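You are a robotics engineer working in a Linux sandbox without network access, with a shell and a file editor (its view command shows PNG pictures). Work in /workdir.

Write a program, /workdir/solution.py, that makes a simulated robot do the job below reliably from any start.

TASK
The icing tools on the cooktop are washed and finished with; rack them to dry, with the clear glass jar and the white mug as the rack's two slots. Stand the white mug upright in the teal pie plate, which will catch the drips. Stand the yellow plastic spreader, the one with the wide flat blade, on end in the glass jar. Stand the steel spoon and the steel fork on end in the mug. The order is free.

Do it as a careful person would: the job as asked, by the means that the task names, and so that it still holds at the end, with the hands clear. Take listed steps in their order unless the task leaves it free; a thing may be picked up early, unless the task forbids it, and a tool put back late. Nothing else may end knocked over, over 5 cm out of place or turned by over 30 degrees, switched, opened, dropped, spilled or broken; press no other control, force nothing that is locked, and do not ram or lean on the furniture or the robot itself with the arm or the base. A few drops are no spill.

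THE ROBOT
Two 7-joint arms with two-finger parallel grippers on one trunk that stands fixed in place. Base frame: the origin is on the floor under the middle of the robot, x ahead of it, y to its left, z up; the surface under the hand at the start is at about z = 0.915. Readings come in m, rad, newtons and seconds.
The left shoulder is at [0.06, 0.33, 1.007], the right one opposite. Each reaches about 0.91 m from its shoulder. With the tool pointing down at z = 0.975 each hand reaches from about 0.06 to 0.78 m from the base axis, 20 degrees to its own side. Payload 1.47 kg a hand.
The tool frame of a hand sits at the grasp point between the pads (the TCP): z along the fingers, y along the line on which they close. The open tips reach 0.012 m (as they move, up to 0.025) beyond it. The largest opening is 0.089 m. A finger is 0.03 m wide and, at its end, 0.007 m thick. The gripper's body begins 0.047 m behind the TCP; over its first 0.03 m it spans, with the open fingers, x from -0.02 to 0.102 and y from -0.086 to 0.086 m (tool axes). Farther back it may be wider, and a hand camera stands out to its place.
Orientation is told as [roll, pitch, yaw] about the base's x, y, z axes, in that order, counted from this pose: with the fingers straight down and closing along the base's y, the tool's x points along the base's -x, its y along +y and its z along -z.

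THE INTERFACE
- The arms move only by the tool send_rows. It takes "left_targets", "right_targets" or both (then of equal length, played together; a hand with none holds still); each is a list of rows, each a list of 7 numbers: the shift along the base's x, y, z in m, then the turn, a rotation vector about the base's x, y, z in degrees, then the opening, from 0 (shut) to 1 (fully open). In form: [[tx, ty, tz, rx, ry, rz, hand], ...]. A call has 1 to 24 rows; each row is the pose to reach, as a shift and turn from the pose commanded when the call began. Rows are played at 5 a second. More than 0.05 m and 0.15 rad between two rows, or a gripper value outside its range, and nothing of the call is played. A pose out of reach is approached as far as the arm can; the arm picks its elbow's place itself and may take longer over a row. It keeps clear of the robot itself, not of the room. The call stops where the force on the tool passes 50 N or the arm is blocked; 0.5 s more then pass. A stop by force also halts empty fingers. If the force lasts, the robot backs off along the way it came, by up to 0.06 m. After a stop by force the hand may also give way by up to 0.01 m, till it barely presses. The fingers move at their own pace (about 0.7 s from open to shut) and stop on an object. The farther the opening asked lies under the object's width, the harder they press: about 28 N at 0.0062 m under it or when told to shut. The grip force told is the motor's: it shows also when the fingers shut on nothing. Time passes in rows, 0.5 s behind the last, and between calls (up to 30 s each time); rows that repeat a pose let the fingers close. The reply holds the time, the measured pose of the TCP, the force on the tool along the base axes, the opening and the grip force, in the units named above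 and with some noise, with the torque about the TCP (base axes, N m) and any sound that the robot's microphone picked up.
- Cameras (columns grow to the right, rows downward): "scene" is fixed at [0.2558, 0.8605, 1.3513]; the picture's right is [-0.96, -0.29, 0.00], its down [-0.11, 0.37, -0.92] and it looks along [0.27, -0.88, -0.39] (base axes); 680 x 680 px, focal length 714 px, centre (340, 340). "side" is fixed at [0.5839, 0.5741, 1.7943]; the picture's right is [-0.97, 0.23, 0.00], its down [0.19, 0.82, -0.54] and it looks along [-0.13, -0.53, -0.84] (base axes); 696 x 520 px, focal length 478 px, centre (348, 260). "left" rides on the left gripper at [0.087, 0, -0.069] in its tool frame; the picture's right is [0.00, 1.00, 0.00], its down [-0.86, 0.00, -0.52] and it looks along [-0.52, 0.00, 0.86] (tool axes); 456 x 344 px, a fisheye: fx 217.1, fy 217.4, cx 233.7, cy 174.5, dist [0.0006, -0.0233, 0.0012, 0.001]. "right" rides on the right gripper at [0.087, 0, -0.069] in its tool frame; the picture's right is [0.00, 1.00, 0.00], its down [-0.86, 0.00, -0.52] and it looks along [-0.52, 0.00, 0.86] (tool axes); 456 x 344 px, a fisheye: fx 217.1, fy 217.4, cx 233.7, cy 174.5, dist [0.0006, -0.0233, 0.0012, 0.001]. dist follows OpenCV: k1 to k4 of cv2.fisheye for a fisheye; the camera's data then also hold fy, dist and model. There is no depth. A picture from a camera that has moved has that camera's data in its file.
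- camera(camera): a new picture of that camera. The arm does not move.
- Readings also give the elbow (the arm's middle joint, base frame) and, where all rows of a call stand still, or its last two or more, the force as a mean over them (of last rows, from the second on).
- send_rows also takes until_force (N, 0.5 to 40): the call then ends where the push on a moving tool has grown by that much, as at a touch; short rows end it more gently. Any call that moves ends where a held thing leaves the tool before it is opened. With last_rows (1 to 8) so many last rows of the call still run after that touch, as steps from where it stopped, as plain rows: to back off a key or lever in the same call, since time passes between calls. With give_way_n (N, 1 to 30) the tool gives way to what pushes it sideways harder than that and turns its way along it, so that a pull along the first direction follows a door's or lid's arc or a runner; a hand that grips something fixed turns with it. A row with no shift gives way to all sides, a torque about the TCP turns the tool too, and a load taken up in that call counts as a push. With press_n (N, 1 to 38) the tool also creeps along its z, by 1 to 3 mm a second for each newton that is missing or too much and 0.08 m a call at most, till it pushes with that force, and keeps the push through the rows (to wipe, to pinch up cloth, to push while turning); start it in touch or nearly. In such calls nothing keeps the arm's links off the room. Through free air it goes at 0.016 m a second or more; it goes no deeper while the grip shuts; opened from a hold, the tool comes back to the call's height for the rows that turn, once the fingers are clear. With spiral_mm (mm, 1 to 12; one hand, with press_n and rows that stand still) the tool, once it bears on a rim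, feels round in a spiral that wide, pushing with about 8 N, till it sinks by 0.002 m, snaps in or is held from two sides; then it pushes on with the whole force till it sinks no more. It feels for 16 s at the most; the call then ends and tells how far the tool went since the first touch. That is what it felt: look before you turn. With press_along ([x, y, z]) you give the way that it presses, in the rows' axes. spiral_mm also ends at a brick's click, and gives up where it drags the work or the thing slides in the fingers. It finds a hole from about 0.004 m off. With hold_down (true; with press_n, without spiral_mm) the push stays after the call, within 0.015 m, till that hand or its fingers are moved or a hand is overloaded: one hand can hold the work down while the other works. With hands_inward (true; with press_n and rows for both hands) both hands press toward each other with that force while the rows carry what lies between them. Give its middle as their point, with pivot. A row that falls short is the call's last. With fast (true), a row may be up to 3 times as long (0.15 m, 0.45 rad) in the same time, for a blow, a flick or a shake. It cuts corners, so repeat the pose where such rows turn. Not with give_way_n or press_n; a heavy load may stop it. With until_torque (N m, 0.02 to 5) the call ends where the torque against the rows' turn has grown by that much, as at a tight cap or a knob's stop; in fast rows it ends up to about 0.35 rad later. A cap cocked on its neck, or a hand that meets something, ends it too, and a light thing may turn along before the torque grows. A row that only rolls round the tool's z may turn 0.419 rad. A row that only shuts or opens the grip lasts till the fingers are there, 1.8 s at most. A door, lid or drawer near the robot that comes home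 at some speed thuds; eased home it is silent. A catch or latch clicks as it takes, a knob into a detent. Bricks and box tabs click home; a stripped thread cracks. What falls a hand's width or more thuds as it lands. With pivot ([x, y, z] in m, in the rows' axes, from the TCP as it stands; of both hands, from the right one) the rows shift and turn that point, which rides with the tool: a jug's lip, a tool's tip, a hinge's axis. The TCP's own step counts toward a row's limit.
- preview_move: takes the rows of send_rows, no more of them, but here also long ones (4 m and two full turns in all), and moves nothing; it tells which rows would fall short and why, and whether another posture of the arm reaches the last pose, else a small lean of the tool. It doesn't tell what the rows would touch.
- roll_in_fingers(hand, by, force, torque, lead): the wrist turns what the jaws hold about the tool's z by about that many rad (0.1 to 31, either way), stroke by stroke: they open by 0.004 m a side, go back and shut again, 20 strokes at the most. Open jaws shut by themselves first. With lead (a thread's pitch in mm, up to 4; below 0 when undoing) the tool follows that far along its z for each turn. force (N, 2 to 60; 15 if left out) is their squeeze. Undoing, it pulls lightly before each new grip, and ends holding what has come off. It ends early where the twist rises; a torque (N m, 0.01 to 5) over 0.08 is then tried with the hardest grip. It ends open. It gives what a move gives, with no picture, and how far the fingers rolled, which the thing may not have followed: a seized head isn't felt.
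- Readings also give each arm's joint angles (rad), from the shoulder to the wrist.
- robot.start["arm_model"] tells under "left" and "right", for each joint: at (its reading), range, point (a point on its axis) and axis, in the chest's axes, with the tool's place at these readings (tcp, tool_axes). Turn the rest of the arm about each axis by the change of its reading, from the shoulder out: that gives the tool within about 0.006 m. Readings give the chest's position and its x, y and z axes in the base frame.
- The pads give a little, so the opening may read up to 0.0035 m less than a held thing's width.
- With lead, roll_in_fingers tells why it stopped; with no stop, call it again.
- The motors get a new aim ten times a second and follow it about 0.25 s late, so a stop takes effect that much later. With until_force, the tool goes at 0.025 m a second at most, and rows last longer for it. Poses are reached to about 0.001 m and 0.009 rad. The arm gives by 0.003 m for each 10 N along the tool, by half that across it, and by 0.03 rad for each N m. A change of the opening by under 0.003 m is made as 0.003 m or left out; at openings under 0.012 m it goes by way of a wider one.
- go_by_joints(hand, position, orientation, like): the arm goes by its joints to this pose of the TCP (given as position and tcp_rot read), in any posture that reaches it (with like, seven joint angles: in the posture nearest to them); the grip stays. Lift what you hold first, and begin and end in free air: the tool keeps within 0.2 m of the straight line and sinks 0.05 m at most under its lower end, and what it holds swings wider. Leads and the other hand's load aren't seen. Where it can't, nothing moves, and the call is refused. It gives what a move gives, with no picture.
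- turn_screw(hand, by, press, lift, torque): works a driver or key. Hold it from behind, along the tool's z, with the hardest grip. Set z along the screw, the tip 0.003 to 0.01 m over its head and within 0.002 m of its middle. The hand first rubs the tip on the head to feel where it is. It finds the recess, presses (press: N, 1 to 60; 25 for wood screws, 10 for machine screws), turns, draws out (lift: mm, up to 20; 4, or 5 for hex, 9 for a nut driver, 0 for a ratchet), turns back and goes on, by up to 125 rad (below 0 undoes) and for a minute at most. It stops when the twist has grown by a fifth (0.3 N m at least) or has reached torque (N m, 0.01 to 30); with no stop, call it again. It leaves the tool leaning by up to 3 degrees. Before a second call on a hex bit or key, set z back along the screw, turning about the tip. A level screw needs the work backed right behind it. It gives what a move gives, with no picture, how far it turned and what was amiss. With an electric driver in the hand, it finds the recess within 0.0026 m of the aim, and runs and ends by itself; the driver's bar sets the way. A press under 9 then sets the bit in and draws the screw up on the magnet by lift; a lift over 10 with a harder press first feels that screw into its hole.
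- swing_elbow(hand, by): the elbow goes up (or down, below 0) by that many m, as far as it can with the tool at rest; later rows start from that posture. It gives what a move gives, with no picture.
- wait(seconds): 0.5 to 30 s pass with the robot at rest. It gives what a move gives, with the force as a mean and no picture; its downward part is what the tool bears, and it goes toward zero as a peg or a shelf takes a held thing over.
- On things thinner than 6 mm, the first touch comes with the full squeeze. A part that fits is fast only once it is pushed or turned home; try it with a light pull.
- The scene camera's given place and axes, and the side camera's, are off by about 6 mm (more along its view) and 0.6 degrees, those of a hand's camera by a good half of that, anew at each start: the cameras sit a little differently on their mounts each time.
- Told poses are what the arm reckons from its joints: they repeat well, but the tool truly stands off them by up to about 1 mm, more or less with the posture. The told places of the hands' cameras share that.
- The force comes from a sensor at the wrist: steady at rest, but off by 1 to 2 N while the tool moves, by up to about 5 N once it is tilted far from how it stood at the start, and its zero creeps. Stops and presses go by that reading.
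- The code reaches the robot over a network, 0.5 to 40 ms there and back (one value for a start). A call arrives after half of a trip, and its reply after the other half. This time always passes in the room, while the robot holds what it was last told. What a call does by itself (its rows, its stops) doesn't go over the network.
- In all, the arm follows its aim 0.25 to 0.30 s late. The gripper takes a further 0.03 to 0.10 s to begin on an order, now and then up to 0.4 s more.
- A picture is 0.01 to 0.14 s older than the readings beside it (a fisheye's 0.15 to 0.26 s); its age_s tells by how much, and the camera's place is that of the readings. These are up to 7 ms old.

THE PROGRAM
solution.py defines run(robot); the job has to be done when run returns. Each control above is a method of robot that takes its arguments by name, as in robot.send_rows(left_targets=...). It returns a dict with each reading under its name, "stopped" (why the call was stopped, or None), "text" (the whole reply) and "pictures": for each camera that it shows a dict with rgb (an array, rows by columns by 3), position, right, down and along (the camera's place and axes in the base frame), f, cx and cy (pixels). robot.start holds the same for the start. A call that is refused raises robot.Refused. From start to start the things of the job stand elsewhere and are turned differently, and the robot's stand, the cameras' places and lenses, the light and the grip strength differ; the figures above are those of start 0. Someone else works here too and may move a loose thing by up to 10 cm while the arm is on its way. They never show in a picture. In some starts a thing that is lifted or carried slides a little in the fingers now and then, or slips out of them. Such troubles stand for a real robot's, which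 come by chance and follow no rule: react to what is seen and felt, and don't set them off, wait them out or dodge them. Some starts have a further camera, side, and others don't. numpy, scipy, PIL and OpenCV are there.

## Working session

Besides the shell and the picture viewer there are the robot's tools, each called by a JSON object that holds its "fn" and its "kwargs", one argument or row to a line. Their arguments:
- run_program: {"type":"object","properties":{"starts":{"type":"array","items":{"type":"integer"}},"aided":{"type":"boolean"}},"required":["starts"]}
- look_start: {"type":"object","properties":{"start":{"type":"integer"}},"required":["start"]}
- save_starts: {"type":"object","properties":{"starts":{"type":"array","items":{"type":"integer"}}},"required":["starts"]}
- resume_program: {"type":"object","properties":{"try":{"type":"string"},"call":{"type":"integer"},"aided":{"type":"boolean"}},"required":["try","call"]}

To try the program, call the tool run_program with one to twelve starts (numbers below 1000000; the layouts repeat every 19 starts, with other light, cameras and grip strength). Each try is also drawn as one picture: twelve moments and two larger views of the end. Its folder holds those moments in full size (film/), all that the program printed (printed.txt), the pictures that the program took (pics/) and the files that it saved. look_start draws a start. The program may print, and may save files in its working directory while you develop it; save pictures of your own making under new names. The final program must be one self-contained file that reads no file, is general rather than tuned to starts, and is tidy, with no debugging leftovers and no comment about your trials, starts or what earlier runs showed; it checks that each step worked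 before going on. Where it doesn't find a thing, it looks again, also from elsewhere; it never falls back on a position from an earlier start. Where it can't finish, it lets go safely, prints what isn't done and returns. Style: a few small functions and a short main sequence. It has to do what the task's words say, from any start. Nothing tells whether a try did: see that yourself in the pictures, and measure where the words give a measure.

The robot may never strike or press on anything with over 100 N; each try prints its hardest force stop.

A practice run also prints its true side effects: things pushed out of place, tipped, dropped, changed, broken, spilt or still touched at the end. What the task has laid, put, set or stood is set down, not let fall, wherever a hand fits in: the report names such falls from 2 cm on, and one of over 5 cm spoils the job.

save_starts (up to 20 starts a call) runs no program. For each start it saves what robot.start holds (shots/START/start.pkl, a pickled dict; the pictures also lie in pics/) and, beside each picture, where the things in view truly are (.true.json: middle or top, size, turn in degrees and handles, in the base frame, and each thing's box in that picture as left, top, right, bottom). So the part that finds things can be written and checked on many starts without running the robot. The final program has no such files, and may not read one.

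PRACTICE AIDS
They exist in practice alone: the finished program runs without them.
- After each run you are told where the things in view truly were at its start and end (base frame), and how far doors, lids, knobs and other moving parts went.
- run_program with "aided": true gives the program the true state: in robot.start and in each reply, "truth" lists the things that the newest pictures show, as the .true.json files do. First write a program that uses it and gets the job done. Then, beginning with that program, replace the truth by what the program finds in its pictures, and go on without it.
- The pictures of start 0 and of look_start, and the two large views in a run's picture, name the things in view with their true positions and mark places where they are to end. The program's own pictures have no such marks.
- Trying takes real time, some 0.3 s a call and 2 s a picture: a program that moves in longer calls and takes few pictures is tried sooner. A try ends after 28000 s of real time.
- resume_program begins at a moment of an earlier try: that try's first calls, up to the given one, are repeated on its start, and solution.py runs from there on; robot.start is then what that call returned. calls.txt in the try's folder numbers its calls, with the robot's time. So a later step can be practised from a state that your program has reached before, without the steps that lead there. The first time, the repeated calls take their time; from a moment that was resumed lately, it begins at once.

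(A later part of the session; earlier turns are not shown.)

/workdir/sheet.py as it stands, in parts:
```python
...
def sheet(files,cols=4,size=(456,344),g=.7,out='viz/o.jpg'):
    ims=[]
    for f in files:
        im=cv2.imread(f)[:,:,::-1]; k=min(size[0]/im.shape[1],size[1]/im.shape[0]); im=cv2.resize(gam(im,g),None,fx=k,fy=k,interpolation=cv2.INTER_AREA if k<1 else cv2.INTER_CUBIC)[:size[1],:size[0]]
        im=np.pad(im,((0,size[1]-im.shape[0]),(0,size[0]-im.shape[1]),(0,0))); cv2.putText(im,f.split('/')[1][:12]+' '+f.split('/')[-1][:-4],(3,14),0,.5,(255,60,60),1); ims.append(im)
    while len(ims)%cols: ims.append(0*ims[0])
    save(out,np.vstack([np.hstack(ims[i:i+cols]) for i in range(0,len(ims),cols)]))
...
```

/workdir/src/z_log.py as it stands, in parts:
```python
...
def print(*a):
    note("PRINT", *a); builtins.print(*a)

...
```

```bash
cd /workdir && cat src/c_see.py src/f_job.py
```

```text
# ---------------------------------------------------------------- seeing

# The burner rings that the mixer does not hide: middle (from the bowl's axis) and radius.
RINGS = np.array([[-0.136, 0.323, 0.103], [0.161, 0.322, 0.073], [-0.137, -0.057, 0.088]])


def project(view, points):
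    """Pixel (column, row) of each point in a picture."""
    offset = points - view["position"]
    x, y, z = offset @ view["right"], offset @ view["down"], offset @ view["along"]
    if view.get("model") == "fisheye":
        side = np.hypot(x, y) + 1e-9
        angle = np.arctan2(side, z)
        scale = angle * np.polyval([*view["dist"][::-1], 1], angle ** 2) / side
    else:
        scale = 1 / z.clip(1e-3)
    return np.stack([view["cx"] + view["f"] * x * scale, view["cy"] + view.get("fy", view["f"]) * y * scale], -1)


def sample(view, image, points, outside=0.0):
    """The values of an image made from a picture, at the points."""
    pixels = project(view, points).astype(np.float32)
    flat = pixels.reshape(-1, pixels.shape[-2], 2)
    values = cv2.remap(image, flat, None, cv2.INTER_LINEAR, borderValue=(outside,) * 4)
    return values.reshape(pixels.shape[:-1] + image.shape[2:])


def grid(low, high, step, z):
    """Points (rows along x, columns along y) on a level plane."""
    x, y = np.meshgrid(np.arange(low[0], high[0], step), np.arange(low[1], high[1], step), indexing="ij")
    return np.stack([x, y, np.full_like(x, z)], -1)


def brightness(view):
    return np.sqrt(cv2.cvtColor(view["rgb"], cv2.COLOR_RGB2GRAY).astype(np.float32) / 255)


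def circle(radius, z, count=48):
    return radius * heading(np.linspace(0, 2 * np.pi, count, endpoint=False)) + z * UP


def find_cooktop(views):
    """Where the kitchen stands, from the burner rings; None if they are not seen."""
    step = 0.002
    points = grid((0.1, -0.7), (1.3, 0.7), step, TOP)
    lines = 0
    for view in views:
        thin = cv2.morphologyEx(brightness(view), cv2.MORPH_TOPHAT, np.ones((5, 5)))
        lines = lines + sample(view, thin.clip(0, 0.08), points)
    lines = cv2.GaussianBlur(lines, (0, 0), 1) - cv2.GaussianBlur(lines, (0, 0), 5)
    stencil = np.zeros((451, 451), np.float32)
    for x, y, radius in RINGS / step:
        cv2.circle(stencil, (round(y) + 225, round(x) + 225), round(radius), 1.0)
    score = cv2.filter2D(lines, -1, stencil / stencil.sum(), borderType=cv2.BORDER_CONSTANT)
    best = np.unravel_index(score.argmax(), score.shape)
    rival = score[np.linalg.norm(points - points[best], axis=2) > 0.03].max()
    return points[best][:2], score[best], rival


# ---------------------------------------------------------------- taking and setting down

# What the fingers read when they have a thing in the right way.
GAPS = {"mug": (.004, .012), "spreader": (.022, .03), "spoon": (EMPTY_GAP, .013), "fork": (EMPTY_GAP, .013)}
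# The grip on the spreader's blade, from either edge: slanted, with the camera toward the handle.
BLADE_SLANT = np.radians(35)
BLADE_GRIPS = Pose([[.086, -.008 * s, .001] for s in (1, -1)], np.array([
    [[-np.sin(BLADE_SLANT), 0, -np.cos(BLADE_SLANT)], [-s * np.cos(BLADE_SLANT), 0, s * np.sin(BLADE_SLANT)], [0, s, 0]]
    for s in (1, -1)]))
OPENING = {"mug": .045, "spreader": .056, "spoon": .04, "fork": .04}
PINCH = {"mug": 0, "spreader": -.045, "spoon": -.022, "fork": -.022}
HANDLE_END = np.array([-.09, 0, .008])
HEAD_END = {"spoon": np.array([.094, 0, .014]), "fork": np.array([.0975, 0, .018])}


def rim_grips():
    """Ways to pinch the mug's wall from above, opposite its handle, and their costs."""
    tilt, side = mesh(np.radians([0, 15, 30, 40, -15, -30]), [1, -1])
    rot = tool_axes(side * np.pi / 2, tilt)
    return Pose(np.tile([-0.036, 0, 0.08], (len(tilt), 1)), rot), np.abs(tilt)


def handle_grips(name):
    """Ways to take a lying tool by its handle, and their costs: endless for those that only serve to shift it."""
    lean, flip, aside = mesh(np.radians([-55, -45, -30, -15, 0, 15, 30, 45, 55]), [0, 1], [0, 0.03])
    rot = tool_axes(np.pi * flip, lean * (1 - 2 * flip))
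    pos = np.outer(PINCH[name] + aside, [1, 0, 0]) - 0.012 * rot[:, :, 2]
    pos[:, 2] = 0.001 + 0.0252 * np.cos(lean) + 0.015 * np.abs(np.sin(lean))
    if name == "spreader":  # the hand has to leave room for the other one at the blade
        cost = np.where(lean >= np.where(flip, 0.5, -0.3), np.abs(lean - 0.2), np.inf)
    else:
        cost = 0.6 * np.abs(lean - 0.6) + 0.6 * (1 - flip)
    return Pose(pos, rot), np.where(aside, np.inf, cost)


def swung(name, angles):
    """Turns about the upright through the place where a thing is pinched."""
    return Pose([PINCH[name], 0, 0], turned(angles)) @ Pose([-PINCH[name], 0, 0])


def close_in(arm, eyes, name, options, back, cost, width=None, skip=()):
    """Hover at the best of some tool poses on a thing, look, and follow it if it is elsewhere.

    Gives which option it is and its pose on the thing as last seen."""
    for _ in range(4):
        thing = eyes.where(name)
        planned = thing @ options
        i = arm.hover(planned, apply(thing.rot, back), cost, width, [name, "top", *skip])
        if width is not None:
            arm.fingers(width[i])
        if eyes.confirm(name, arm):
            goal = eyes.where(name) @ options[i]
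            if goal.near(planned[i], 0.015, 0.2):
                return i, goal
    raise Trouble(f"the {name} does not show up where it is expected")


def pick(arm, eyes, name, grips, cost):
    """Take a thing with the best of the grips, turned about it as needed, and lift it; tells which grip."""
    angles = np.radians(np.arange(-120, 121, 15) if name == "mug" else [0, 15, -15, 30, -30, 45, -45])
    which, angle = mesh(np.arange(len(cost)), angles)
    options, cost = swung(name, angle) @ grips[which], cost[which]
    back, width = np.tile(0.1 * UP, (len(cost), 1)), np.full(len(cost), OPENING[name])
    if name != "mug":  # the fingers draw a tool into line, for which it needs room
        swept = (eyes.where(name) @ swung(name, angle)).carry(BALLS[name][:, :3])
        space = gaps(swept, BALLS[name][:, 3], arm.room.without([name, "top"]))
        lean = np.arccos(-options.rot[:, 2, 2].clip(-1))
        cost = cost + np.abs(angle) * (1 + 2 * lean) + 2 * angle ** 2 + 150 * (0.005 - space).clip(0) * (angle != 0)
        back = 0.03 * UP - 0.06 * options.rot[:, :, 2]
        width = np.minimum(width / np.cos(angle) + 0.015 * np.abs(np.tan(angle)), FULL_WIDTH)
    i, goal = close_in(arm, eyes, name, options, back, cost, width)
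    above = goal + eyes.where(name).rot @ back[i]
    arm.line(above)
    if arm.line(goal, until_force=3.5) and arm.at.pos[2] > goal.pos[2] + 0.005:
        raise Trouble(f"the fingers met something on their way to the {name}")
    if not eyes.confirm(name, arm) or not (eyes.where(name) @ options[i]).near(goal, 0.012, 0.25):
        raise Trouble(f"the {name} is not between the fingers")
    arm.fingers(0)
    if not GAPS[name][0] < arm.gap < GAPS[name][1]:
        raise Trouble(f"the fingers missed the {name}")
    arm.held, arm.hold = name, arm.at.inverse() @ goal @ (options[i] if name == "mug" else grips[which[i]]).inverse()
    arm.room.forget(name)
    arm.line(goal + 0.02 * UP)
    arm.line(above)
    eyes.check_hold(arm)
    return which[i]


def lower(arm, goal, early):
    """Lower the held thing till it bears on something, which may be that much above the goal."""
    if not arm.line(goal + -0.015 * UP, until_force=4 if arm.held == "mug" else 2.5):
        raise Trouble(f"the {arm.held} found nothing to stand on")
    if arm.at.pos[2] > goal.pos[2] + early:
        raise Trouble(f"the {arm.held} met something on its way down")


def release(arm, width, back):
    name, pose = arm.held, arm.at @ arm.hold
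    arm.fingers(width)
    arm.room.put(name, pose)
    arm.line(arm.aim + back)


def lay_down(arm):
    """Set the held thing on a free spot of the cooktop, where it is easy to take again."""
    name, room = arm.held, arm.room
    x, y, yaw = mesh(np.arange(-.23, .06, .04), np.arange(-.17, .45, .04), np.radians(np.arange(0, 360, 20)))
    spots = Pose(room.origin + np.stack([x, y, np.full_like(x, TOP)], -1), turned(yaw))
    balls = spots.carry(BALLS[name][:, :3])
    inside = np.minimum(balls[..., :2] - room.origin[:2] - COOKTOP[0], room.origin[:2] + COOKTOP[1] - balls[..., :2])
    space = np.minimum(inside.min((1, 2)) - 0.02, gaps(balls, BALLS[name][:, 3], room.without(["top"])))
    spots, space = spots[space > 0.015], space[space > 0.015]
    cost = 60 * (0.05 - space).clip(0) + arm.rng.uniform(0, 0.2, len(space))
    cost += 10 * (np.linalg.norm(spots.pos - SHOULDER[arm.side], axis=1) - 0.62).clip(0)
    cost += 0.3 * (1 - spots.rot[:, 0, 0])
    goals = spots @ arm.hold.inverse()
    goal = goals[arm.hover(goals, 0.06 * UP, cost, OPENING[name], ["top"])]
    lower(arm, goal, 0.02)
    release(arm, arm.gap + 0.025, 0.08 * UP)


def stand_by(arm):
    """Take the hand out of the way, to its own side and above everything."""
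    x, y, yaw = mesh([-.36, -.28], [.36, .44] if arm.side == "left" else [-.2, -.14], np.radians(np.arange(0, 360, 20)))
    goals = Pose(arm.room.origin + np.stack([x, y, np.full_like(x, 1.2)], -1), tool_axes(yaw, 0 * yaw))
    if np.linalg.norm(goals.pos - arm.at.pos, axis=1).min() > 0.02:
        arm.hover(goals, 0.01 * UP, 0 * yaw)


def nearer_arm(arms, pose):
    """The arm on the side of a thing, with the other one out of its way."""
    arm = arms[0] if pose.pos[1] > arms[0].room.origin[1] + 0.03 else arms[1]
    stand_by(arm.other)
    return arm


def take_tool(arms, eyes, name, rests=None):
    """Take a lying tool so that it can be stood up, first laying it nearer if it lies badly for that."""
    for _ in range(3):
        arm = nearer_arm(arms, eyes.where(name))
        grips, cost = handle_grips(name)
        if rests is not None:
            cost[cost < 3] += arm.ease(rests, grips[cost < 3], 0.12 * UP, width=0.025, skip=["mug", "spoon", "fork"])
        fit = cost < 3
        if fit[pick(arm, eyes, name, grips, np.where(fit, cost, 3 + np.hypot(*grips.rot[:, :2, 2].T) + 5 * grips.pos[:, 0]))]:
            return arm
        lay_down(arm)
    raise Trouble(f"there is no good grip on the {name}")


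def meeting(giver, taker):
    """Postures in which one hand offers the spreader's blade and the other stands ready, and the grip."""
    count, rng = 900, giver.rng
    edge = rng.integers(0, 2, count)
    facing = MIRROR[taker.side] * rng.uniform(-0.3, 1.8, count)
    grips = Pose(giver.room.origin + rng.uniform([-.27, .05, 1.08], [-.1, .32, 1.26], (count, 3)),
                 tool_axes(facing + np.pi * (rng.random(count) < 0.3), rng.uniform(-1.2, 1.5, count), rng.normal(0, 0.5, count)))
    blades = grips @ BLADE_GRIPS[edge].inverse()
    offers = blades @ giver.hold.inverse()
    (give, of_give), (take, of_take) = giver.postures(offers, 4), taker.postures(grips, 4)
    give_clear = giver.slide(give, -0.09 * offers.rot[of_give, :, 2], skip=["other arm"])[1]
    ready, take_clear = taker.slide(take, 0.06 * blades.rot[of_take, :, 0], width=0.05, skip=["other arm"])
    i, j = np.nonzero((of_give[:, None] == of_take) & (give_clear[:, None] > 0.025) & (take_clear > 0.025))
    if not len(i):
        raise Trouble("the hands find no place to meet")
    (a, size_a), (b, size_b) = giver.balls(give[i]), taker.balls(take[j], 0.05)
    links, own = len(ARM_BALLS), len(size_b)
    apart = np.linalg.norm(a[:, :links, None] - b[:, None], axis=-1) - size_a[:links, None] - size_b
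    apart = np.minimum(apart.min((1, 2)), (np.linalg.norm(a[:, :own, None] - b[:, None, :links], axis=-1)
                                           - size_a[:own, None] - size_b[:links]).min((1, 2)))
    best = np.argmin(giver.effort(give[i]) + taker.effort(ready[j]) + 4 * blades.pos[of_give[i], 2]
                     + 100 * (0.05 - apart).clip(0))
    note("meeting", len(i), apart[best], blades.pos[of_give[i[best]]], blades.rot[of_give[i[best]], :, 0])
    return give[i[best]], ready[j[best]], BLADE_GRIPS[edge[of_give[i[best]]]]


def hand_over(giver, eyes):
    """Pass the spreader from a grip on its handle to the other hand's grip on its blade."""
    taker = giver.other
    taker.fingers(0.05)
    offer, ready, grip = meeting(giver, taker)
    for arm, q in ((giver, offer), (taker, ready)):
        way = arm.route(q)
        if way is None:
            raise Trouble("the hands find no way to each other")
        arm.go(way)
    eyes.check_hold(giver, taker)
    blade = giver.at @ giver.hold
    taker.line(blade @ grip + 0.06 * blade.rot[:, 0])
    if taker.line(blade @ grip, until_force=4):
        raise Trouble("the hands met something at the spreader's blade")
    taker.fingers(0)
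    if not EMPTY_GAP < taker.gap < 0.008:
        raise Trouble("the fingers missed the spreader's blade")
    taker.held, taker.hold = "spreader", grip.inverse()
    giver.fingers(0.06)
    giver.line(giver.aim + -0.09 * giver.aim.rot[:, 2])
    eyes.check_hold(taker, giver)
    return taker


# ---------------------------------------------------------------- the job

ALL_ROUND = np.radians(np.arange(0, 360, 12))


def set_into(arm, eyes, vessel, rests, height, early, skip=(), cost=0 * ALL_ROUND):
    """Bring the held thing over a vessel and lower it into one of the poses in which it may rest there."""
    options = rests @ arm.hold.inverse()
    _, goal = close_in(arm, eyes, vessel, options, height * UP, cost, skip=skip)
    arm.line(goal + height * UP)
    eyes.check_hold(arm, arm.other if vessel == "jar" else None)
    lower(arm, goal, early)
    eyes.confirm(vessel, arm)


def stand_mug(arms, eyes):
    arm = nearer_arm(arms, eyes.where("mug"))
    rests = Pose(np.tile(0.004 * UP, (len(ALL_ROUND), 1)), turned(ALL_ROUND))
    grips, cost = rim_grips()
    cost += arm.ease(eyes.where("plate") @ rests, grips, 0.1 * UP, width=0.04, skip=["plate", "mug"])
    pick(arm, eyes, "mug", grips, cost)
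    set_into(arm, eyes, "plate", rests, 0.1, 0.012)
    release(arm, 0.04, 0.09 * UP)
    eyes.confirm("mug", arm)


def stand_spreader(arms, eyes):
    eyes.where("jar")
    arm = hand_over(take_tool(arms, eyes, "spreader"), eyes)
    stand_by(arm.other)
    upright = turned(ALL_ROUND) @ Rotation.from_euler("y", -np.pi / 2).as_matrix()
    set_into(arm, eyes, "jar", Pose(0.004 * UP - upright @ HANDLE_END, upright), 0.16, 0.02)
    release(arm, 0.03, 0.08 * UP)
    eyes.confirm("jar", arm)


def stand_steel(arms, eyes, name):
    """Stand a spoon or fork on its head in the mug, leaning away from the hand, and nested with any other one."""
    mug, first = eyes.where("mug"), eyes.room.poses.get("fork" if name == "spoon" else "spoon")
    foot, cost = 0.006 * heading(ALL_ROUND), 0 * ALL_ROUND
    if first and first.rot[2, 0] < -0.5:
        side = unit(mug.rot.T @ first.rot[:, 0] * [1, 1, 0])
        foot, cost = 0.016 * side, 1.5 * (1 - heading(ALL_ROUND) @ side)
    head_down = turned(ALL_ROUND) @ Rotation.from_euler("y", 75, degrees=True).as_matrix()
    rests = Pose(0.007 * UP + foot - head_down @ HEAD_END[name], head_down)
    arm = take_tool(arms, eyes, name, mug @ rests)
    set_into(arm, eyes, "mug", rests, 0.12, 0.03, ["plate", "spoon", "fork"], cost)
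    release(arm, 0.025, 0.04 * UP - 0.07 * arm.aim.rot[:, 2])
    eyes.confirm("mug", arm)


def recover(arms):
    """After a trouble: free the hands, setting down what they hold."""
    for arm in sorted(arms, key=lambda arm: bool(arm.held)):
        if not arm.held:
            arm.fingers(max(arm.width, min(arm.gap + 0.03, FULL_WIDTH)))
        if arm.at.pos[2] < 1.1:
            arm.line(arm.aim + 0.1 * UP)
        if arm.held:
            lay_down(arm)


def run(robot):
    eyes = Eyes(robot)
    arms = eyes.arms
    steps = {"mug": stand_mug, "spreader": stand_spreader,
             "spoon": lambda *a: stand_steel(*a, "spoon"), "fork": lambda *a: stand_steel(*a, "fork")}
    eyes.survey()
    done = set()
    for _ in range(4):
        for name, step in steps.items():
            if name not in done and (name in ("mug", "spreader") or "mug" in done):
                try:
                    note("STEP", name)
                    step(arms, eyes)
                    done.add(name)
                except Trouble as trouble:
                    print(trouble)
                    try:
                        recover(arms)
                    except Trouble as trouble:
                        print("recover:", trouble)
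                    eyes.survey(short=True)
    for arm in arms:
        stand_by(arm)
    eyes.survey(final=True)
    print("done", sorted(done))
```

```bash
cd /workdir && cat src/x_aided.py src/z_log.py geo.py truths.py dev.py sheet.py lg.py mk.sh fk.sh; cat fake.py
```

```text
NAMES = {'mug': 'mug', 'plate': 'pie plate', 'jar': 'glass jar', 'spreader': 'plastic spreader', 'spoon': 'spoon', 'fork': 'fork'}

def true_pose(name, t):
    yaw = np.radians(t['yaw']) if name not in ('plate', 'jar') else 0.0
    pos = np.array([*t['centre'][:2], t['foot_top_z'][0]])
    if name == 'mug': pos -= .018 * heading(yaw)
    return Pose(pos, turned(yaw))

def look_at(arm, point, before=(), slant=(0, 0.6)):
    """Take a picture of a point from above, if possible from another side than the views before."""
    count, rng = 300, arm.rng
    lean, bearing = rng.uniform(*slant, count), rng.uniform(-np.pi, np.pi, count)
    sight = np.sin(lean)[:, None] * heading(bearing) - np.cos(lean)[:, None] * UP
    eye = point - sight * rng.uniform(0.26, 0.36, (count, 1))
    yaw = rng.uniform(-np.pi, np.pi, count)
    ahead, aside = (sight * heading(yaw)).sum(1), (sight * heading(yaw + np.pi / 2)).sum(1)
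    rot = tool_axes(yaw, np.arctan2(ahead, -sight[:, 2]) - rng.uniform(0.1, 0.4, count))
    goals = Pose(eye - rot @ [0.087, 0, -0.069], rot)
    ray = point + (eye - point)[:, None] * np.linspace(0.2, 1, 8)[:, None]
    hidden = gaps(ray, 0.03, [*arm.room.fixed, *arm.other.shapes(0)]) < 0
    cost = lean + np.abs(aside) + 5 * hidden + 3 * np.linalg.norm(eye - point, axis=1)
    for view in before:
        cost += 20 * (0.13 - np.linalg.norm(eye - view["position"], axis=1)).clip(0)
    high = goals.pos[:, 2] > 1.11
    arm.hover(goals[high], 0.001 * UP, cost[high])
    return arm.look()

class Eyes:
    def __init__(self, robot):
        self.robot = robot = Spy(robot)
        self.room = Room(find_cooktop([robot.start['pictures'][s] for s in ('left', 'right')])[0])
        self.arms = L, R = Arm(robot, 'left', self.room), Arm(robot, 'right', self.room)
        L.other, R.other = R, L
        robot.arms = self.arms
        self.update(NAMES)
    def update(self, names):
        for name in names:
            t = self.robot.known.get(NAMES[name])
            if t and (t['tilt'] < 20 or t['tilt'] > 160 or name in COLUMNS) and name not in [a.held for a in self.arms]: self.room.put(name, true_pose(name, t))
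    def survey(self, final=False, short=False):
        L, R = self.arms; o = self.room.origin; views = []
        self.robot.tag = 'final' if final else 'survey'
        plan = [(L, [-.2, .15, .96]), (R, [-.2, -.1, .96])] if final else [(L, [-.15, .33, TOP]), (L, [.05, .28, TOP]), (R, [-.2, -.15, .96]), (R, [-.2, -.05, .96]), (L, [-.2, .1, .96])]
        for arm, p in plan[::2 if short else 1]:
            try: views.append(look_at(arm, o + p, views))
            except Trouble as e: note('survey', e)
        if final:
            for arm in self.arms: stand_by(arm)
        self.robot.camera(camera='scene')
        self.update(NAMES)
    def where(self, name):
        if name not in self.room.poses: self.update([name])
        if name not in self.room.poses: raise Trouble('not found ' + name)
        return self.room.poses[name]
    def confirm(self, name, arm):
        self.robot.tag = 'confirm ' + name
        arm.look(); self.update([name]); return True
    def check_hold(self, arm, by=None):
        self.robot.tag = 'hold ' + arm.held
        arm.look()
        if by is not None:
            if np.linalg.norm(by.at.pos - arm.at.pos) > .25:
                try: look_at(by, (arm.at @ arm.hold).pos - .03 * UP, slant=(.7, 1.3))
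                except Trouble as e: note('hold look', e)
            else: by.look()


import builtins, json
def note(*a):
    with open("log.txt", "a") as f: builtins.print(*a, file=f)
def print(*a):
    note("PRINT", *a); builtins.print(*a)

class Spy:
    """Dev wrapper: logs calls, keeps the truth, and records it with each picture."""
    def __init__(self, robot):
        self.r, self.start, self.Refused, self.known, self.tag, self.arms, self.n = robot, robot.start, robot.Refused, {}, '', (), 0
        self.take(robot.start)
    def take(self, reply):
        for t in reply.get('truth') or []:
            if t['name'] not in ('mug', 'pie plate', 'glass jar', 'plastic spreader', 'spoon', 'fork'): continue
            old = self.known.get(t['name']); self.known[t['name']] = t
            arm = [a for a in self.arms if a.held and a.held in t['name']]
            if arm and 'left_position' in reply:
                a = arm[0]; at = Pose(reply[a.side + '_position'], Rotation.from_euler('xyz', reply[a.side + '_tcp_rot']).as_matrix() @ TOOL_DOWN)
                mid = {'mug': [.018, 0, .047], 'spreader': [0, 0, .008], 'spoon': [0, 0, .009], 'fork': [0, 0, .011]}[a.held]
                d = at.inverse().carry(np.array([t['centre']]))[0] - a.hold.carry(np.array([mid]))[0]
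                note('      inhand', a.held, 'off(tool) mm', (d * 1000).round().astype(int), 'tilt', t['tilt'], 'yaw', t['yaw'], 'z', t['foot_top_z'])
            elif not arm and old and (np.linalg.norm(np.subtract(old['centre'], t['centre'])) > .003):
                note('      MOVED', t['name'], old['centre'], '->', t['centre'], 'yaw', old['yaw'], t['yaw'], 'tilt', t['tilt'], t['foot_top_z'])
    def move(self, kind, side, reply, more=''):
        std = ("time", "left_", "right_", "chest", "left joints allow", "right joints allow", "stopped in", "truth")
        extra = [l[:150] for l in reply["text"].split("\n") if not l.startswith(std)]
        self.n += 1
        note(f"  {self.n} [{reply['time']:.1f}] {kind} {side[0]}", np.round(reply[side + "_position"], 3), "F", reply[side + "_contact_force"], "gap", reply[side + "_finger_gap"], more,
             (reply["stopped"] or "")[:120].replace("the force on the tool changed by as much as was asked", "TOUCH"), extra or "")
        self.take(reply); return reply
    def go_by_joints(self, **k):
        try: r = self.r.go_by_joints(**k)
        except self.Refused as e: self.n += 1; note('REFUSED', e, k, [a.q.tolist() for a in self.arms]); raise
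        d = np.abs(np.subtract(r[k['hand'] + '_joint angles'], k['like'])).max()
        return self.move('go', k['hand'], r, 'dq %.2f' % d if d > .12 else '')
    def send_rows(self, **k):
        return self.move('line', 'left' if 'left_targets' in k else 'right', self.r.send_rows(**k))
    def wait(self, **k):
        return self.move('wait', 'left', self.r.wait(**k))
    def camera(self, **k):
        r = self.r.camera(**k); self.n += 1; note(f'  {self.n} pic', k['camera'], self.tag); self.take(r)
        with open('shots.jsonl', 'a') as f:
            f.write(json.dumps(dict(n=self.n, camera=k['camera'], tag=self.tag, seen=[t['name'] for t in r.get('truth') or []], truth=self.known, origin=self.arms[0].room.origin.tolist() if self.arms else None,
                arms={a.side: dict(q=a.q.tolist(), gap=a.gap, pos=a.at.pos.tolist(), rot=a.at.rot.tolist(), held=a.held, hold=a.held and [a.hold.pos.tolist(), a.hold.rot.tolist()]) for a in self.arms})) + '\n')
        return r
import numpy as np,cv2,pickle,json
def project(c,P):
    d=np.asarray(P,float)-c['position']
    x,y,z=d@np.asarray(c['right']),d@np.asarray(c['down']),d@np.asarray(c['along'])
    if c.get('model')=='fisheye':
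        r=np.hypot(x,y)+1e-12; t=np.arctan2(r,z); k=c['dist']; t2=t*t
        s=t*(1+t2*(k[0]+t2*(k[1]+t2*(k[2]+t2*k[3]))))/r
        return np.stack([c['cx']+c['f']*x*s,c['cy']+c['fy']*y*s],-1)
    z=np.maximum(z,1e-3)
    return np.stack([c['cx']+c['f']*x/z,c['cy']+c.get('fy',c['f'])*y/z],-1)
def ray(c,u,v):
    x=(np.asarray(u,float)-c['cx'])/c['f']; y=(np.asarray(v,float)-c['cy'])/c.get('fy',c['f'])
    if c.get('model')=='fisheye':
        rd=np.hypot(x,y)+1e-12; t=rd.copy(); k=c['dist']
        for _ in range(10):
            t2=t*t; t=rd/(1+t2*(k[0]+t2*(k[1]+t2*(k[2]+t2*k[3]))))
        x,y,z=x/rd*np.sin(t),y/rd*np.sin(t),np.cos(t)
    else: z=np.ones_like(x)
    d=x[...,None]*np.asarray(c['right'])+y[...,None]*np.asarray(c['down'])+z[...,None]*np.asarray(c['along'])
    return d/np.linalg.norm(d,axis=-1,keepdims=True)
def hit(c,u,v,val,ax=2):
    d=ray(c,u,v); p=np.asarray(c['position'])
    return p+d*((val-p[ax])/d[...,ax])[...,None]
def ortho(c,x0,x1,y0,y1,z,res):
    xs=np.arange(x1,x0,-res); ys=np.arange(y1,y0,-res)
    X,Y=np.meshgrid(xs,ys,indexing='ij')
    uv=project(c,np.stack([X,Y,np.full_like(X,z)],-1)).astype(np.float32)
    return cv2.remap(c['rgb'],uv[...,0],uv[...,1],cv2.INTER_LINEAR)
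def start(s): return pickle.load(open(f'/workdir/shots/{s}/start.pkl','rb'))
def gam(im,g=0.5): return (255*(im/255.)**g).astype(np.uint8)
def save(n,im): cv2.imwrite(n,im[:,:,::-1] if im.ndim==3 else im)
def loadpic(p):
    p=p[:-4] if p.endswith('.png') else p
    c=json.load(open(p+'.json'))
    for k in ('position','right','down','along','dist'):
        if k in c: c[k]=np.array(c[k])
    c['rgb']=cv2.imread(p+'.png')[:,:,::-1].copy(); return c
import json,glob,pickle,sys
def truth(s):
    T={}
    for f in sorted(glob.glob(f'shots/{s}/pics/*.true.json')):
        for t in json.load(open(f))['things']:
            T.setdefault(t['name'],t)
    return T
if __name__=='__main__':
  for s in range(20):
    T=truth(s); d=pickle.load(open(f'shots/{s}/start.pkl','rb'))
    print('==',s,list(d['pictures']),d['left_position'],d['right_position'],d['chest position'], d['pictures']['scene']['position'])
    for n,t in T.items():
        if 'mixer' in n and 'head' not in n: continue
        print('   ',n,t.get('centre',t.get('top')),t.get('size'),t.get('yaw'),t.get('foot_top_z'),t.get('handles'))
def origin(s):
    import numpy as np
    T=truth(s%19); return np.array(T['mixing bowl']['centre'][:2] if 'mixing bowl' in T else [0.815,-0.1])
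import glob,sys,time
for f in sorted(glob.glob('/workdir/src/[a-d]_*.py')): exec(compile(open(f).read(),f,'exec'))
from geo import start,gam,save,loadpic,hit
from truths import truth,origin
np.set_printoptions(precision=4,suppress=True,linewidth=160)
import sys,glob
from geo import *
def sheet(files,cols=4,size=(456,344),g=.7,out='viz/o.jpg'):
    ims=[]
    for f in files:
        im=cv2.imread(f)[:,:,::-1]; k=min(size[0]/im.shape[1],size[1]/im.shape[0]); im=cv2.resize(gam(im,g),None,fx=k,fy=k,interpolation=cv2.INTER_AREA if k<1 else cv2.INTER_CUBIC)[:size[1],:size[0]]
        im=np.pad(im,((0,size[1]-im.shape[0]),(0,size[0]-im.shape[1]),(0,0))); cv2.putText(im,f.split('/')[1][:12]+' '+f.split('/')[-1][:-4],(3,14),0,.5,(255,60,60),1); ims.append(im)
    while len(ims)%cols: ims.append(0*ims[0])
    save(out,np.vstack([np.hstack(ims[i:i+cols]) for i in range(0,len(ims),cols)]))
if __name__=='__main__':
    d=glob.glob('runs/'+sys.argv[1]+'*')[0]; fs=sorted(glob.glob(d+'/pics/*.png'))
    sheet([fs[int(i)] for i in sys.argv[2:]])
import sys,re,glob
# python3 lg.py RUNDIR [from [to]] : compact log
d=glob.glob('runs/*'+sys.argv[1])[-1]; a=int(sys.argv[2]) if len(sys.argv)>2 else 0; b=int(sys.argv[3]) if len(sys.argv)>3 else 9999
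n=0; last=None
for l in open(d+'/log.txt'):
    l=l.rstrip(); m=re.match(r'  (\d+) ',l)
    if m: n=int(m.group(1))
    if not a<=n<=b: continue
    if 'inhand' in l:
        k=re.search(r'mm (\[.*?\])',l).group(1); v=[int(x) for x in k[1:-1].split()]
        if last and max(abs(x-y) for x,y in zip(v,last))<2: continue
        last=v; print(l[5:]); continue
    if ' pic ' in l or (' go ' in l and 'dq' not in l and len(l)<85): continue
    if 'line' in l and len(sys.argv)<=2 and 'stopped' not in l and '[\'' not in l: continue
    if l.startswith(('hover','meeting')) and len(sys.argv)<=2: continue
    print(re.sub(r'stopped in row \d+ \(\w+ hand\): |; the commanded pose.*','',l)[:170])
#!/bin/bash
cd /workdir; cat src/a_kin.py src/b_move.py src/c_see.py src/f_job.py src/x_aided.py src/z_log.py > solution.py
#!/bin/bash
# run the fake on the given starts with two workers
printf '%s\n' "$@" | xargs -P2 -n1 timeout 120 python3 fake.py 2>&1 | sort -n | cut -c1-260
"""Kinematic stand-in for the robot, for planner tests."""
import sys,time,os,glob,builtins,copy
os.environ['OMP_NUM_THREADS']='1'
from geo import start
from truths import truth,origin
G={}
for f in sorted(glob.glob('/workdir/src/[abcf]_*.py'))+['/workdir/src/x_aided.py','/workdir/src/z_log.py']: exec(compile(open(f).read(),f,'exec'),G)
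globals().update({k:v for k,v in G.items() if k not in('print','__name__','__builtins__')})
LOG=[]
G['note']=lambda *a: LOG.append(' '.join(map(str,a)))
G['print']=lambda *a: LOG.append('PRINT '+' '.join(map(str,a)))
G['open']=lambda *a: open('/dev/null','a')
MID={'mug':[.018,0,.047],'spreader':[0,0,.008],'spoon':[0,0,.009],'fork':[0,0,.011],'jar':[0,0,.067],'plate':[0,0,.015]}
class Fake:
    class Refused(Exception): pass
    def __init__(s,st,seed=None):
        s.start=start(st); T=truth(st); s.o=np.r_[origin(st),0]
        s.q={k:np.array(s.start[k+'_joint angles']) for k in('left','right')}; s.gap={'left':.089,'right':.089}
        s.p={n:true_pose(n,T[NAMES[n]]) for n in NAMES}; s.held={}; s.t=0; s.high={}; s.lifts=0
        if seed is not None:
            rng=np.random.default_rng(seed); room=Room(s.o[:2])
            for n in s.p: room.put(n,s.p[n])
            while True:
                n=rng.choice(list(NAMES)); p=s.p[n]+rng.uniform(.04,.1)*heading(rng.uniform(0,7))
                if n not in('plate','jar'): p.rot=turned(rng.uniform(-.5,.5))@p.rot
                b=BALLS.get(n,np.array([[0,0,.02,COLUMNS.get(n,[[0,0]])[0][1]]])); P=p.carry(b[:,:3])
                if gaps(P[None],b[:,3],room.without([n,'top']))[0]>.01 and (P[:,:2]-b[:,3:]-s.o[:2]>COOKTOP[0]).all() and (P[:,:2]+b[:,3:]-s.o[:2]<COOKTOP[1]).all(): break
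            s.p[n]=p; s.moved=n
        s.start=dict(s.start,truth=s.truth())
    def tool(s,k): return tool_pose(k,s.q[k][None])[0]
    def truth(s):
        for k,(n,h) in s.held.items(): s.p[n]=s.tool(k)@h; s.high[n]=max(s.high.get(n,0),s.p[n].pos[2])
        return [dict(name=NAMES[n],centre=p.carry(np.array([MID[n]]))[0].tolist(),yaw=np.degrees(np.arctan2(p.rot[1,0],p.rot[0,0])),tilt=round(np.degrees(np.arccos(min(1,p.rot[2,2])))),foot_top_z=[round(p.pos[2],3),0]) for n,p in s.p.items()]
    def reply(s,stopped=None):
        r=dict(time=s.t,stopped=stopped,text='time',truth=s.truth())
        for k in s.q:
            p=s.tool(k); r.update({k+'_joint angles':s.q[k].tolist(),k+'_finger_gap':s.gap[k],k+'_contact_force':[0,0,0],k+'_position':p.pos.tolist(),k+'_tcp_rot':Rotation.from_matrix(p.rot@TOOL_DOWN).as_euler('xyz').tolist()})
        return r
    def go_by_joints(s,hand,position,orientation,like):
        P=tool_pose(hand,np.linspace(s.q[hand],like,12)).pos
        if min(P[0,2],P[-1,2])-P[:,2].min()>.045: LOG.append('SINK %.3f'%(min(P[0,2],P[-1,2])-P[:,2].min()))
        s.t+=.6+np.abs(like-s.q[hand]).max()/.8; s.q[hand]=np.array(like); return s.reply()
    def camera(s,camera):
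        s.t+=1.2
        p=s.tool(camera).carry(np.array([[.087,0,-.069]]))[0] if camera in s.q else np.zeros(3)
        return dict(pictures={camera:dict(position=p)},truth=s.truth())
    def send_rows(s,left_targets=None,right_targets=None,until_force=None):
        k='left' if left_targets else 'right'; rows=np.array(left_targets or right_targets); p0=s.tool(k); r=rows[-1]
        s.t+=.5+(np.linalg.norm(r[:3])/.025 if until_force else .2*len(rows))
        n=int(np.linalg.norm(r[:3])/.003)+2
        for u in np.linspace(0,1,n)[1:]:
            q,ok=solve_joints(k,Pose((p0.pos+u*r[:3])[None],(Rotation.from_rotvec(np.radians(u*r[3:6])).as_matrix()@p0.rot)[None]),s.q[k][None],3); s.q[k]=q[0]
            if until_force and k in s.held:
                nm,h=s.held[k]; p=s.tool(k)@h; up=abs(p.rot[2,0])>.7
                foot=p.carry((HEAD_END.get(nm,HANDLE_END) if up else np.zeros(3))[None])[0]
                if foot[2]<=(.926 if up and nm in HEAD_END else .919 if up or nm=='mug' else .915): return s.reply('TOUCH')
        if (q>JOINT_HIGH).any() or (q<JOINT_LOW).any() or q[0,3]<.3: LOG.append('LIMIT '+str(q.round(2)))
        w=r[6]*.089
        if w==0 and k not in s.held:
            t=s.tool(k); nm=min(BALLS,key=lambda n:np.linalg.norm(s.p[n].carry(BALLS[n][:,:3])-t.pos,axis=1).min())
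            hand=nm in [v[0] for v in s.held.values()]
            if nm!='mug' and not hand:
                y=s.p[nm].rot.T@t.rot[:,1]; m=t.pos+.012*t.rot[:,2]; m[2]=TOP; s.p[nm]=Pose(m,turned(np.arctan(-y[0]/y[1])))@Pose(-m)@s.p[nm]
            s.lifts+=1; s.held[k]=(nm,t.inverse()@s.p[nm]); s.gap[k]=.004 if hand else .026 if nm=='spreader' else .008
        elif w>0: s.truth(); s.held.pop(k,None); s.gap[k]=w
        return s.reply()
def one(st,seed=None,show=False):
    LOG.clear(); f=Fake(st,seed); t=time.time()
    try: G['run'](f)
    except Trouble as e: LOG.append('PRINT FATAL '+str(e))
    cl=[float(l.split('clear ')[1][:6]) for l in LOG if l.startswith('hover')]
    builtins.print(st,seed,getattr(f,'moved',''),'sim %.0f cpu %.0f'%(f.t,time.time()-t),'lifts',f.lifts,'minclear %.3f'%min(cl),'high',*['%.2f'%v for v in f.high.values()],[l[6:] if l[0]=='P' else l for l in LOG if l.startswith(('PRINT','SINK','LIMIT','survey','hold look')) and l!="PRINT done ['fork', 'mug', 'spoon', 'spreader']"],flush=True)
    if show: builtins.print('\n'.join(l[:150] for l in LOG if 'inhand' not in l or show>1))
if __name__=='__main__':
    for a in sys.argv[1:]:
        st,*seed=a.rstrip('v').split(':'); one(int(st),int(seed[0]) if seed else None,a.count('v'))
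```

```bash
cd /workdir && ls runs runs/006_start38 runs/006_start38/film; python3 lg.py start38 | tail -40; cat runs/006_start38/printed.txt | tail
```

```text
runs:
002_start0
003_start0
004_start0
005_start20
005_start21
005_start28
005_start30
006_start38
006_start40
006_start41
006_start42
006_start43
006_start44
006_start47
006_start49

runs/006_start38:
calls.txt
film
film.png
log.txt
pics
printed.txt
shots.jsonl
solution.py

runs/006_start38/film:
00_0s.png
01_17s.png
02_37s.png
03_57s.png
04_83s.png
05_101s.png
06_129s.png
07_153s.png
08_198s.png
09_236s.png
10_287s.png
11_300s.png
STEP mug
  13 [15.4] go r [ 0.481 -0.172  1.152] F [-0.3, 0.1, -0.1] gap 0.0887 dq 0.18
  18 [22.4] line r [ 0.503 -0.267  1.033] F [0.3, -0.2, 0.3] gap 0.0453  TOUCH
      MOVED mug [0.451, -0.273, 0.962] -> [0.536, -0.255, 0.962] yaw -153.0 -150.0 tilt 0 [0.915, 1.01]
PRINT the fingers met something on their way to the mug
STEP spreader
      MOVED plastic spreader [0.663, 0.081, 0.923] -> [0.665, 0.093, 0.923] yaw 177.0 161.0 tilt 0 [0.915, 0.931]
 inhand spreader off(tool) mm [-1 -1  0] tilt 0 yaw 161.0 z [0.935, 0.951]
 inhand spreader off(tool) mm [ 1 -1  0] tilt 59 yaw -69.0 z [0.971, 1.138]
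 inhand spreader off(tool) mm [-1  0 -1] tilt 59 yaw -69.0 z [0.97, 1.138]
  65 [83.2] line r [ 0.438 -0.117  1.094] F [0.2, -0.5, -0.5] gap 0.004  TOUCH
STEP mug
  73 [94.4] go r [ 0.561 -0.282  1.095] F [0.1, -0.5, 0.1] gap 0.0301 dq 0.17
  90 [116.1] line r [0.473 0.02  0.999] F [0.0, -0.6, -2.3] gap 0.0077  TOUCH
STEP spoon
  99 [129.1] go l [0.706 0.351 1.033] F [0.0, 0.2, 0.8] gap 0.0601 dq 0.12
 inhand spoon off(tool) mm [0 0 1] tilt 0 yaw -99.0 z [1.003, 1.021]
REFUSED it found no way there; nothing moved {'hand': 'left', 'position': [0.5188869067499532, 0.1558587037945668, 1.1284640478609704], 'orientation': [0.833175498852666,
  116 [152.0] line l [0.452 0.049 1.047] F [-0.4, 0.5, 1.0] gap 0.0099  TOUCH
      MOVED spoon [0.442, 0.042, 1.016] -> [0.438, 0.04, 1.002] yaw 37.0 36.0 tilt 55 [0.918, 1.085]
STEP fork
  137 [178.2] line l [0.459 0.048 1.081] F [-0.1, -0.2, 0.5] gap 0.0087  TOUCH
 inhand fork off(tool) mm [ 1  0 -2] tilt 71 yaw 49.0 z [0.954, 1.145]
PRINT the fork met something on its way down
  143 [190.6] line l [0.645 0.29  0.945] F [-0.2, -0.1, 0.1] gap 0.0087  TOUCH
 inhand fork off(tool) mm [0 0 0] tilt 0 yaw 0.0 z [0.915, 0.937]
STEP fork
  170 [223.6] line l [0.459 0.049 1.084] F [-1.1, -0.5, 1.3] gap 0.0087  TOUCH
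PRINT the fork met something on its way down
 inhand fork off(tool) mm [ 2  0 -1] tilt 73 yaw 48.0 z [1.056, 1.249]
 inhand fork off(tool) mm [ 0  0 -1] tilt 3 yaw 20.0 z [0.972, 1.002]
  175 [235.5] line l [0.646 0.281 0.945] F [-0.1, 0.1, 0.7] gap 0.0087  TOUCH
STEP fork
 inhand fork off(tool) mm [0 0 1] tilt 0 yaw 20.0 z [0.934, 0.956]
  204 [269.0] line l [0.46  0.048 1.083] F [-0.6, 0.2, 0.8] gap 0.0087  TOUCH
 inhand fork off(tool) mm [ 0  0 -2] tilt 73 yaw 49.0 z [0.955, 1.148]
PRINT the fork met something on its way down
  208 [277.8] line l [0.651 0.272 0.945] F [-0.6, 0.1, 0.2] gap 0.0087  TOUCH
PRINT done ['mug', 'spoon', 'spreader']
the fingers met something on their way to the mug
the fork met something on its way down
the fork met something on its way down
the fork met something on its way down
done ['mug', 'spoon', 'spreader']
```

View /workdir/start0/pics/000_side.png

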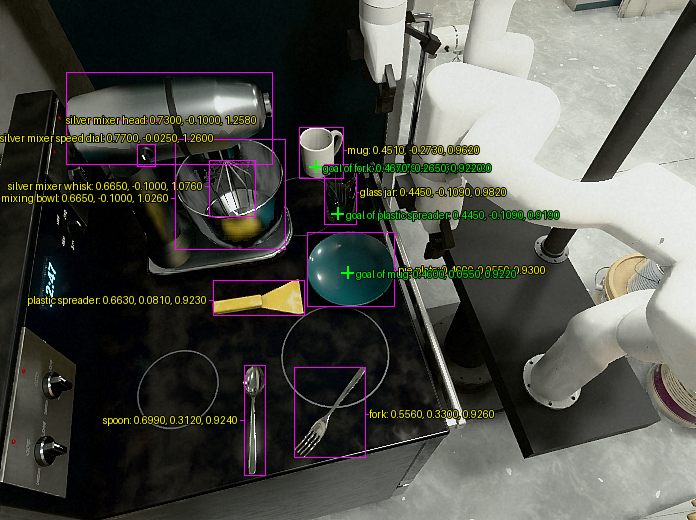

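```bash
cd /workdir && cat > t.py <<'E'
import json,glob,sys
from sheet import *
fs=[]
for r in ['006_start38','006_start40','006_start41','006_start42','006_start43','006_start44']:
    S=[json.loads(l) for l in open(f'runs/{r}/shots.jsonl')]
    P=[p for p in sorted(glob.glob(f'runs/{r}/pics/*.png')) if not p.split('/')[-1].startswith('000')]
    k=[i for i,s in enumerate(S) if s['tag']=='final']
    fs+= [P[k[0]],P[k[-1]]]
    T=S[-1]['truth']
    print(r,[(n,T[n]['centre'],T[n]['tilt'],T[n]['foot_top_z']) for n in ('spoon','fork','plastic spreader')])
sheet(fs,4)
E
python3 t.py
```

```text
006_start38 [('spoon', [0.44, 0.037, 1.002], 55, [0.918, 1.085]), ('fork', [0.672, 0.289, 0.926], 0, [0.915, 0.937]), ('plastic spreader', [0.445, -0.11, 1.009], 90, [0.919, 1.099])]
006_start40 [('spoon', [0.584, 0.089, 1.004], 54, [0.921, 1.087]), ('fork', [0.576, 0.084, 1.007], 61, [0.917, 1.097]), ('plastic spreader', [0.554, -0.059, 1.009], 90, [0.919, 1.099])]
006_start41 [('spoon', [0.354, -0.023, 1.005], 58, [0.918, 1.091]), ('fork', [0.368, -0.004, 1.018], 72, [0.921, 1.115]), ('plastic spreader', [0.388, -0.182, 1.009], 90, [0.919, 1.1])]
006_start42 [('spoon', [0.553, -0.026, 1.006], 67, [0.915, 1.096]), ('fork', [0.557, -0.012, 1.013], 67, [0.919, 1.107]), ('plastic spreader', [0.58, -0.152, 1.009], 90, [0.919, 1.099])]
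006_start43 [('spoon', [0.47, -0.028, 1.008], 58, [0.923, 1.093]), ('fork', [0.475, -0.029, 1.006], 60, [0.916, 1.096]), ('plastic spreader', [0.492, -0.17, 1.009], 90, [0.919, 1.099])]
006_start44 [('spoon', [0.517, 0.025, 1.003], 57, [0.917, 1.088]), ('fork', [0.502, 0.046, 1.022], 75, [0.924, 1.12]), ('plastic spreader', [0.551, -0.143, 1.009], 90, [0.919, 1.099])]
```

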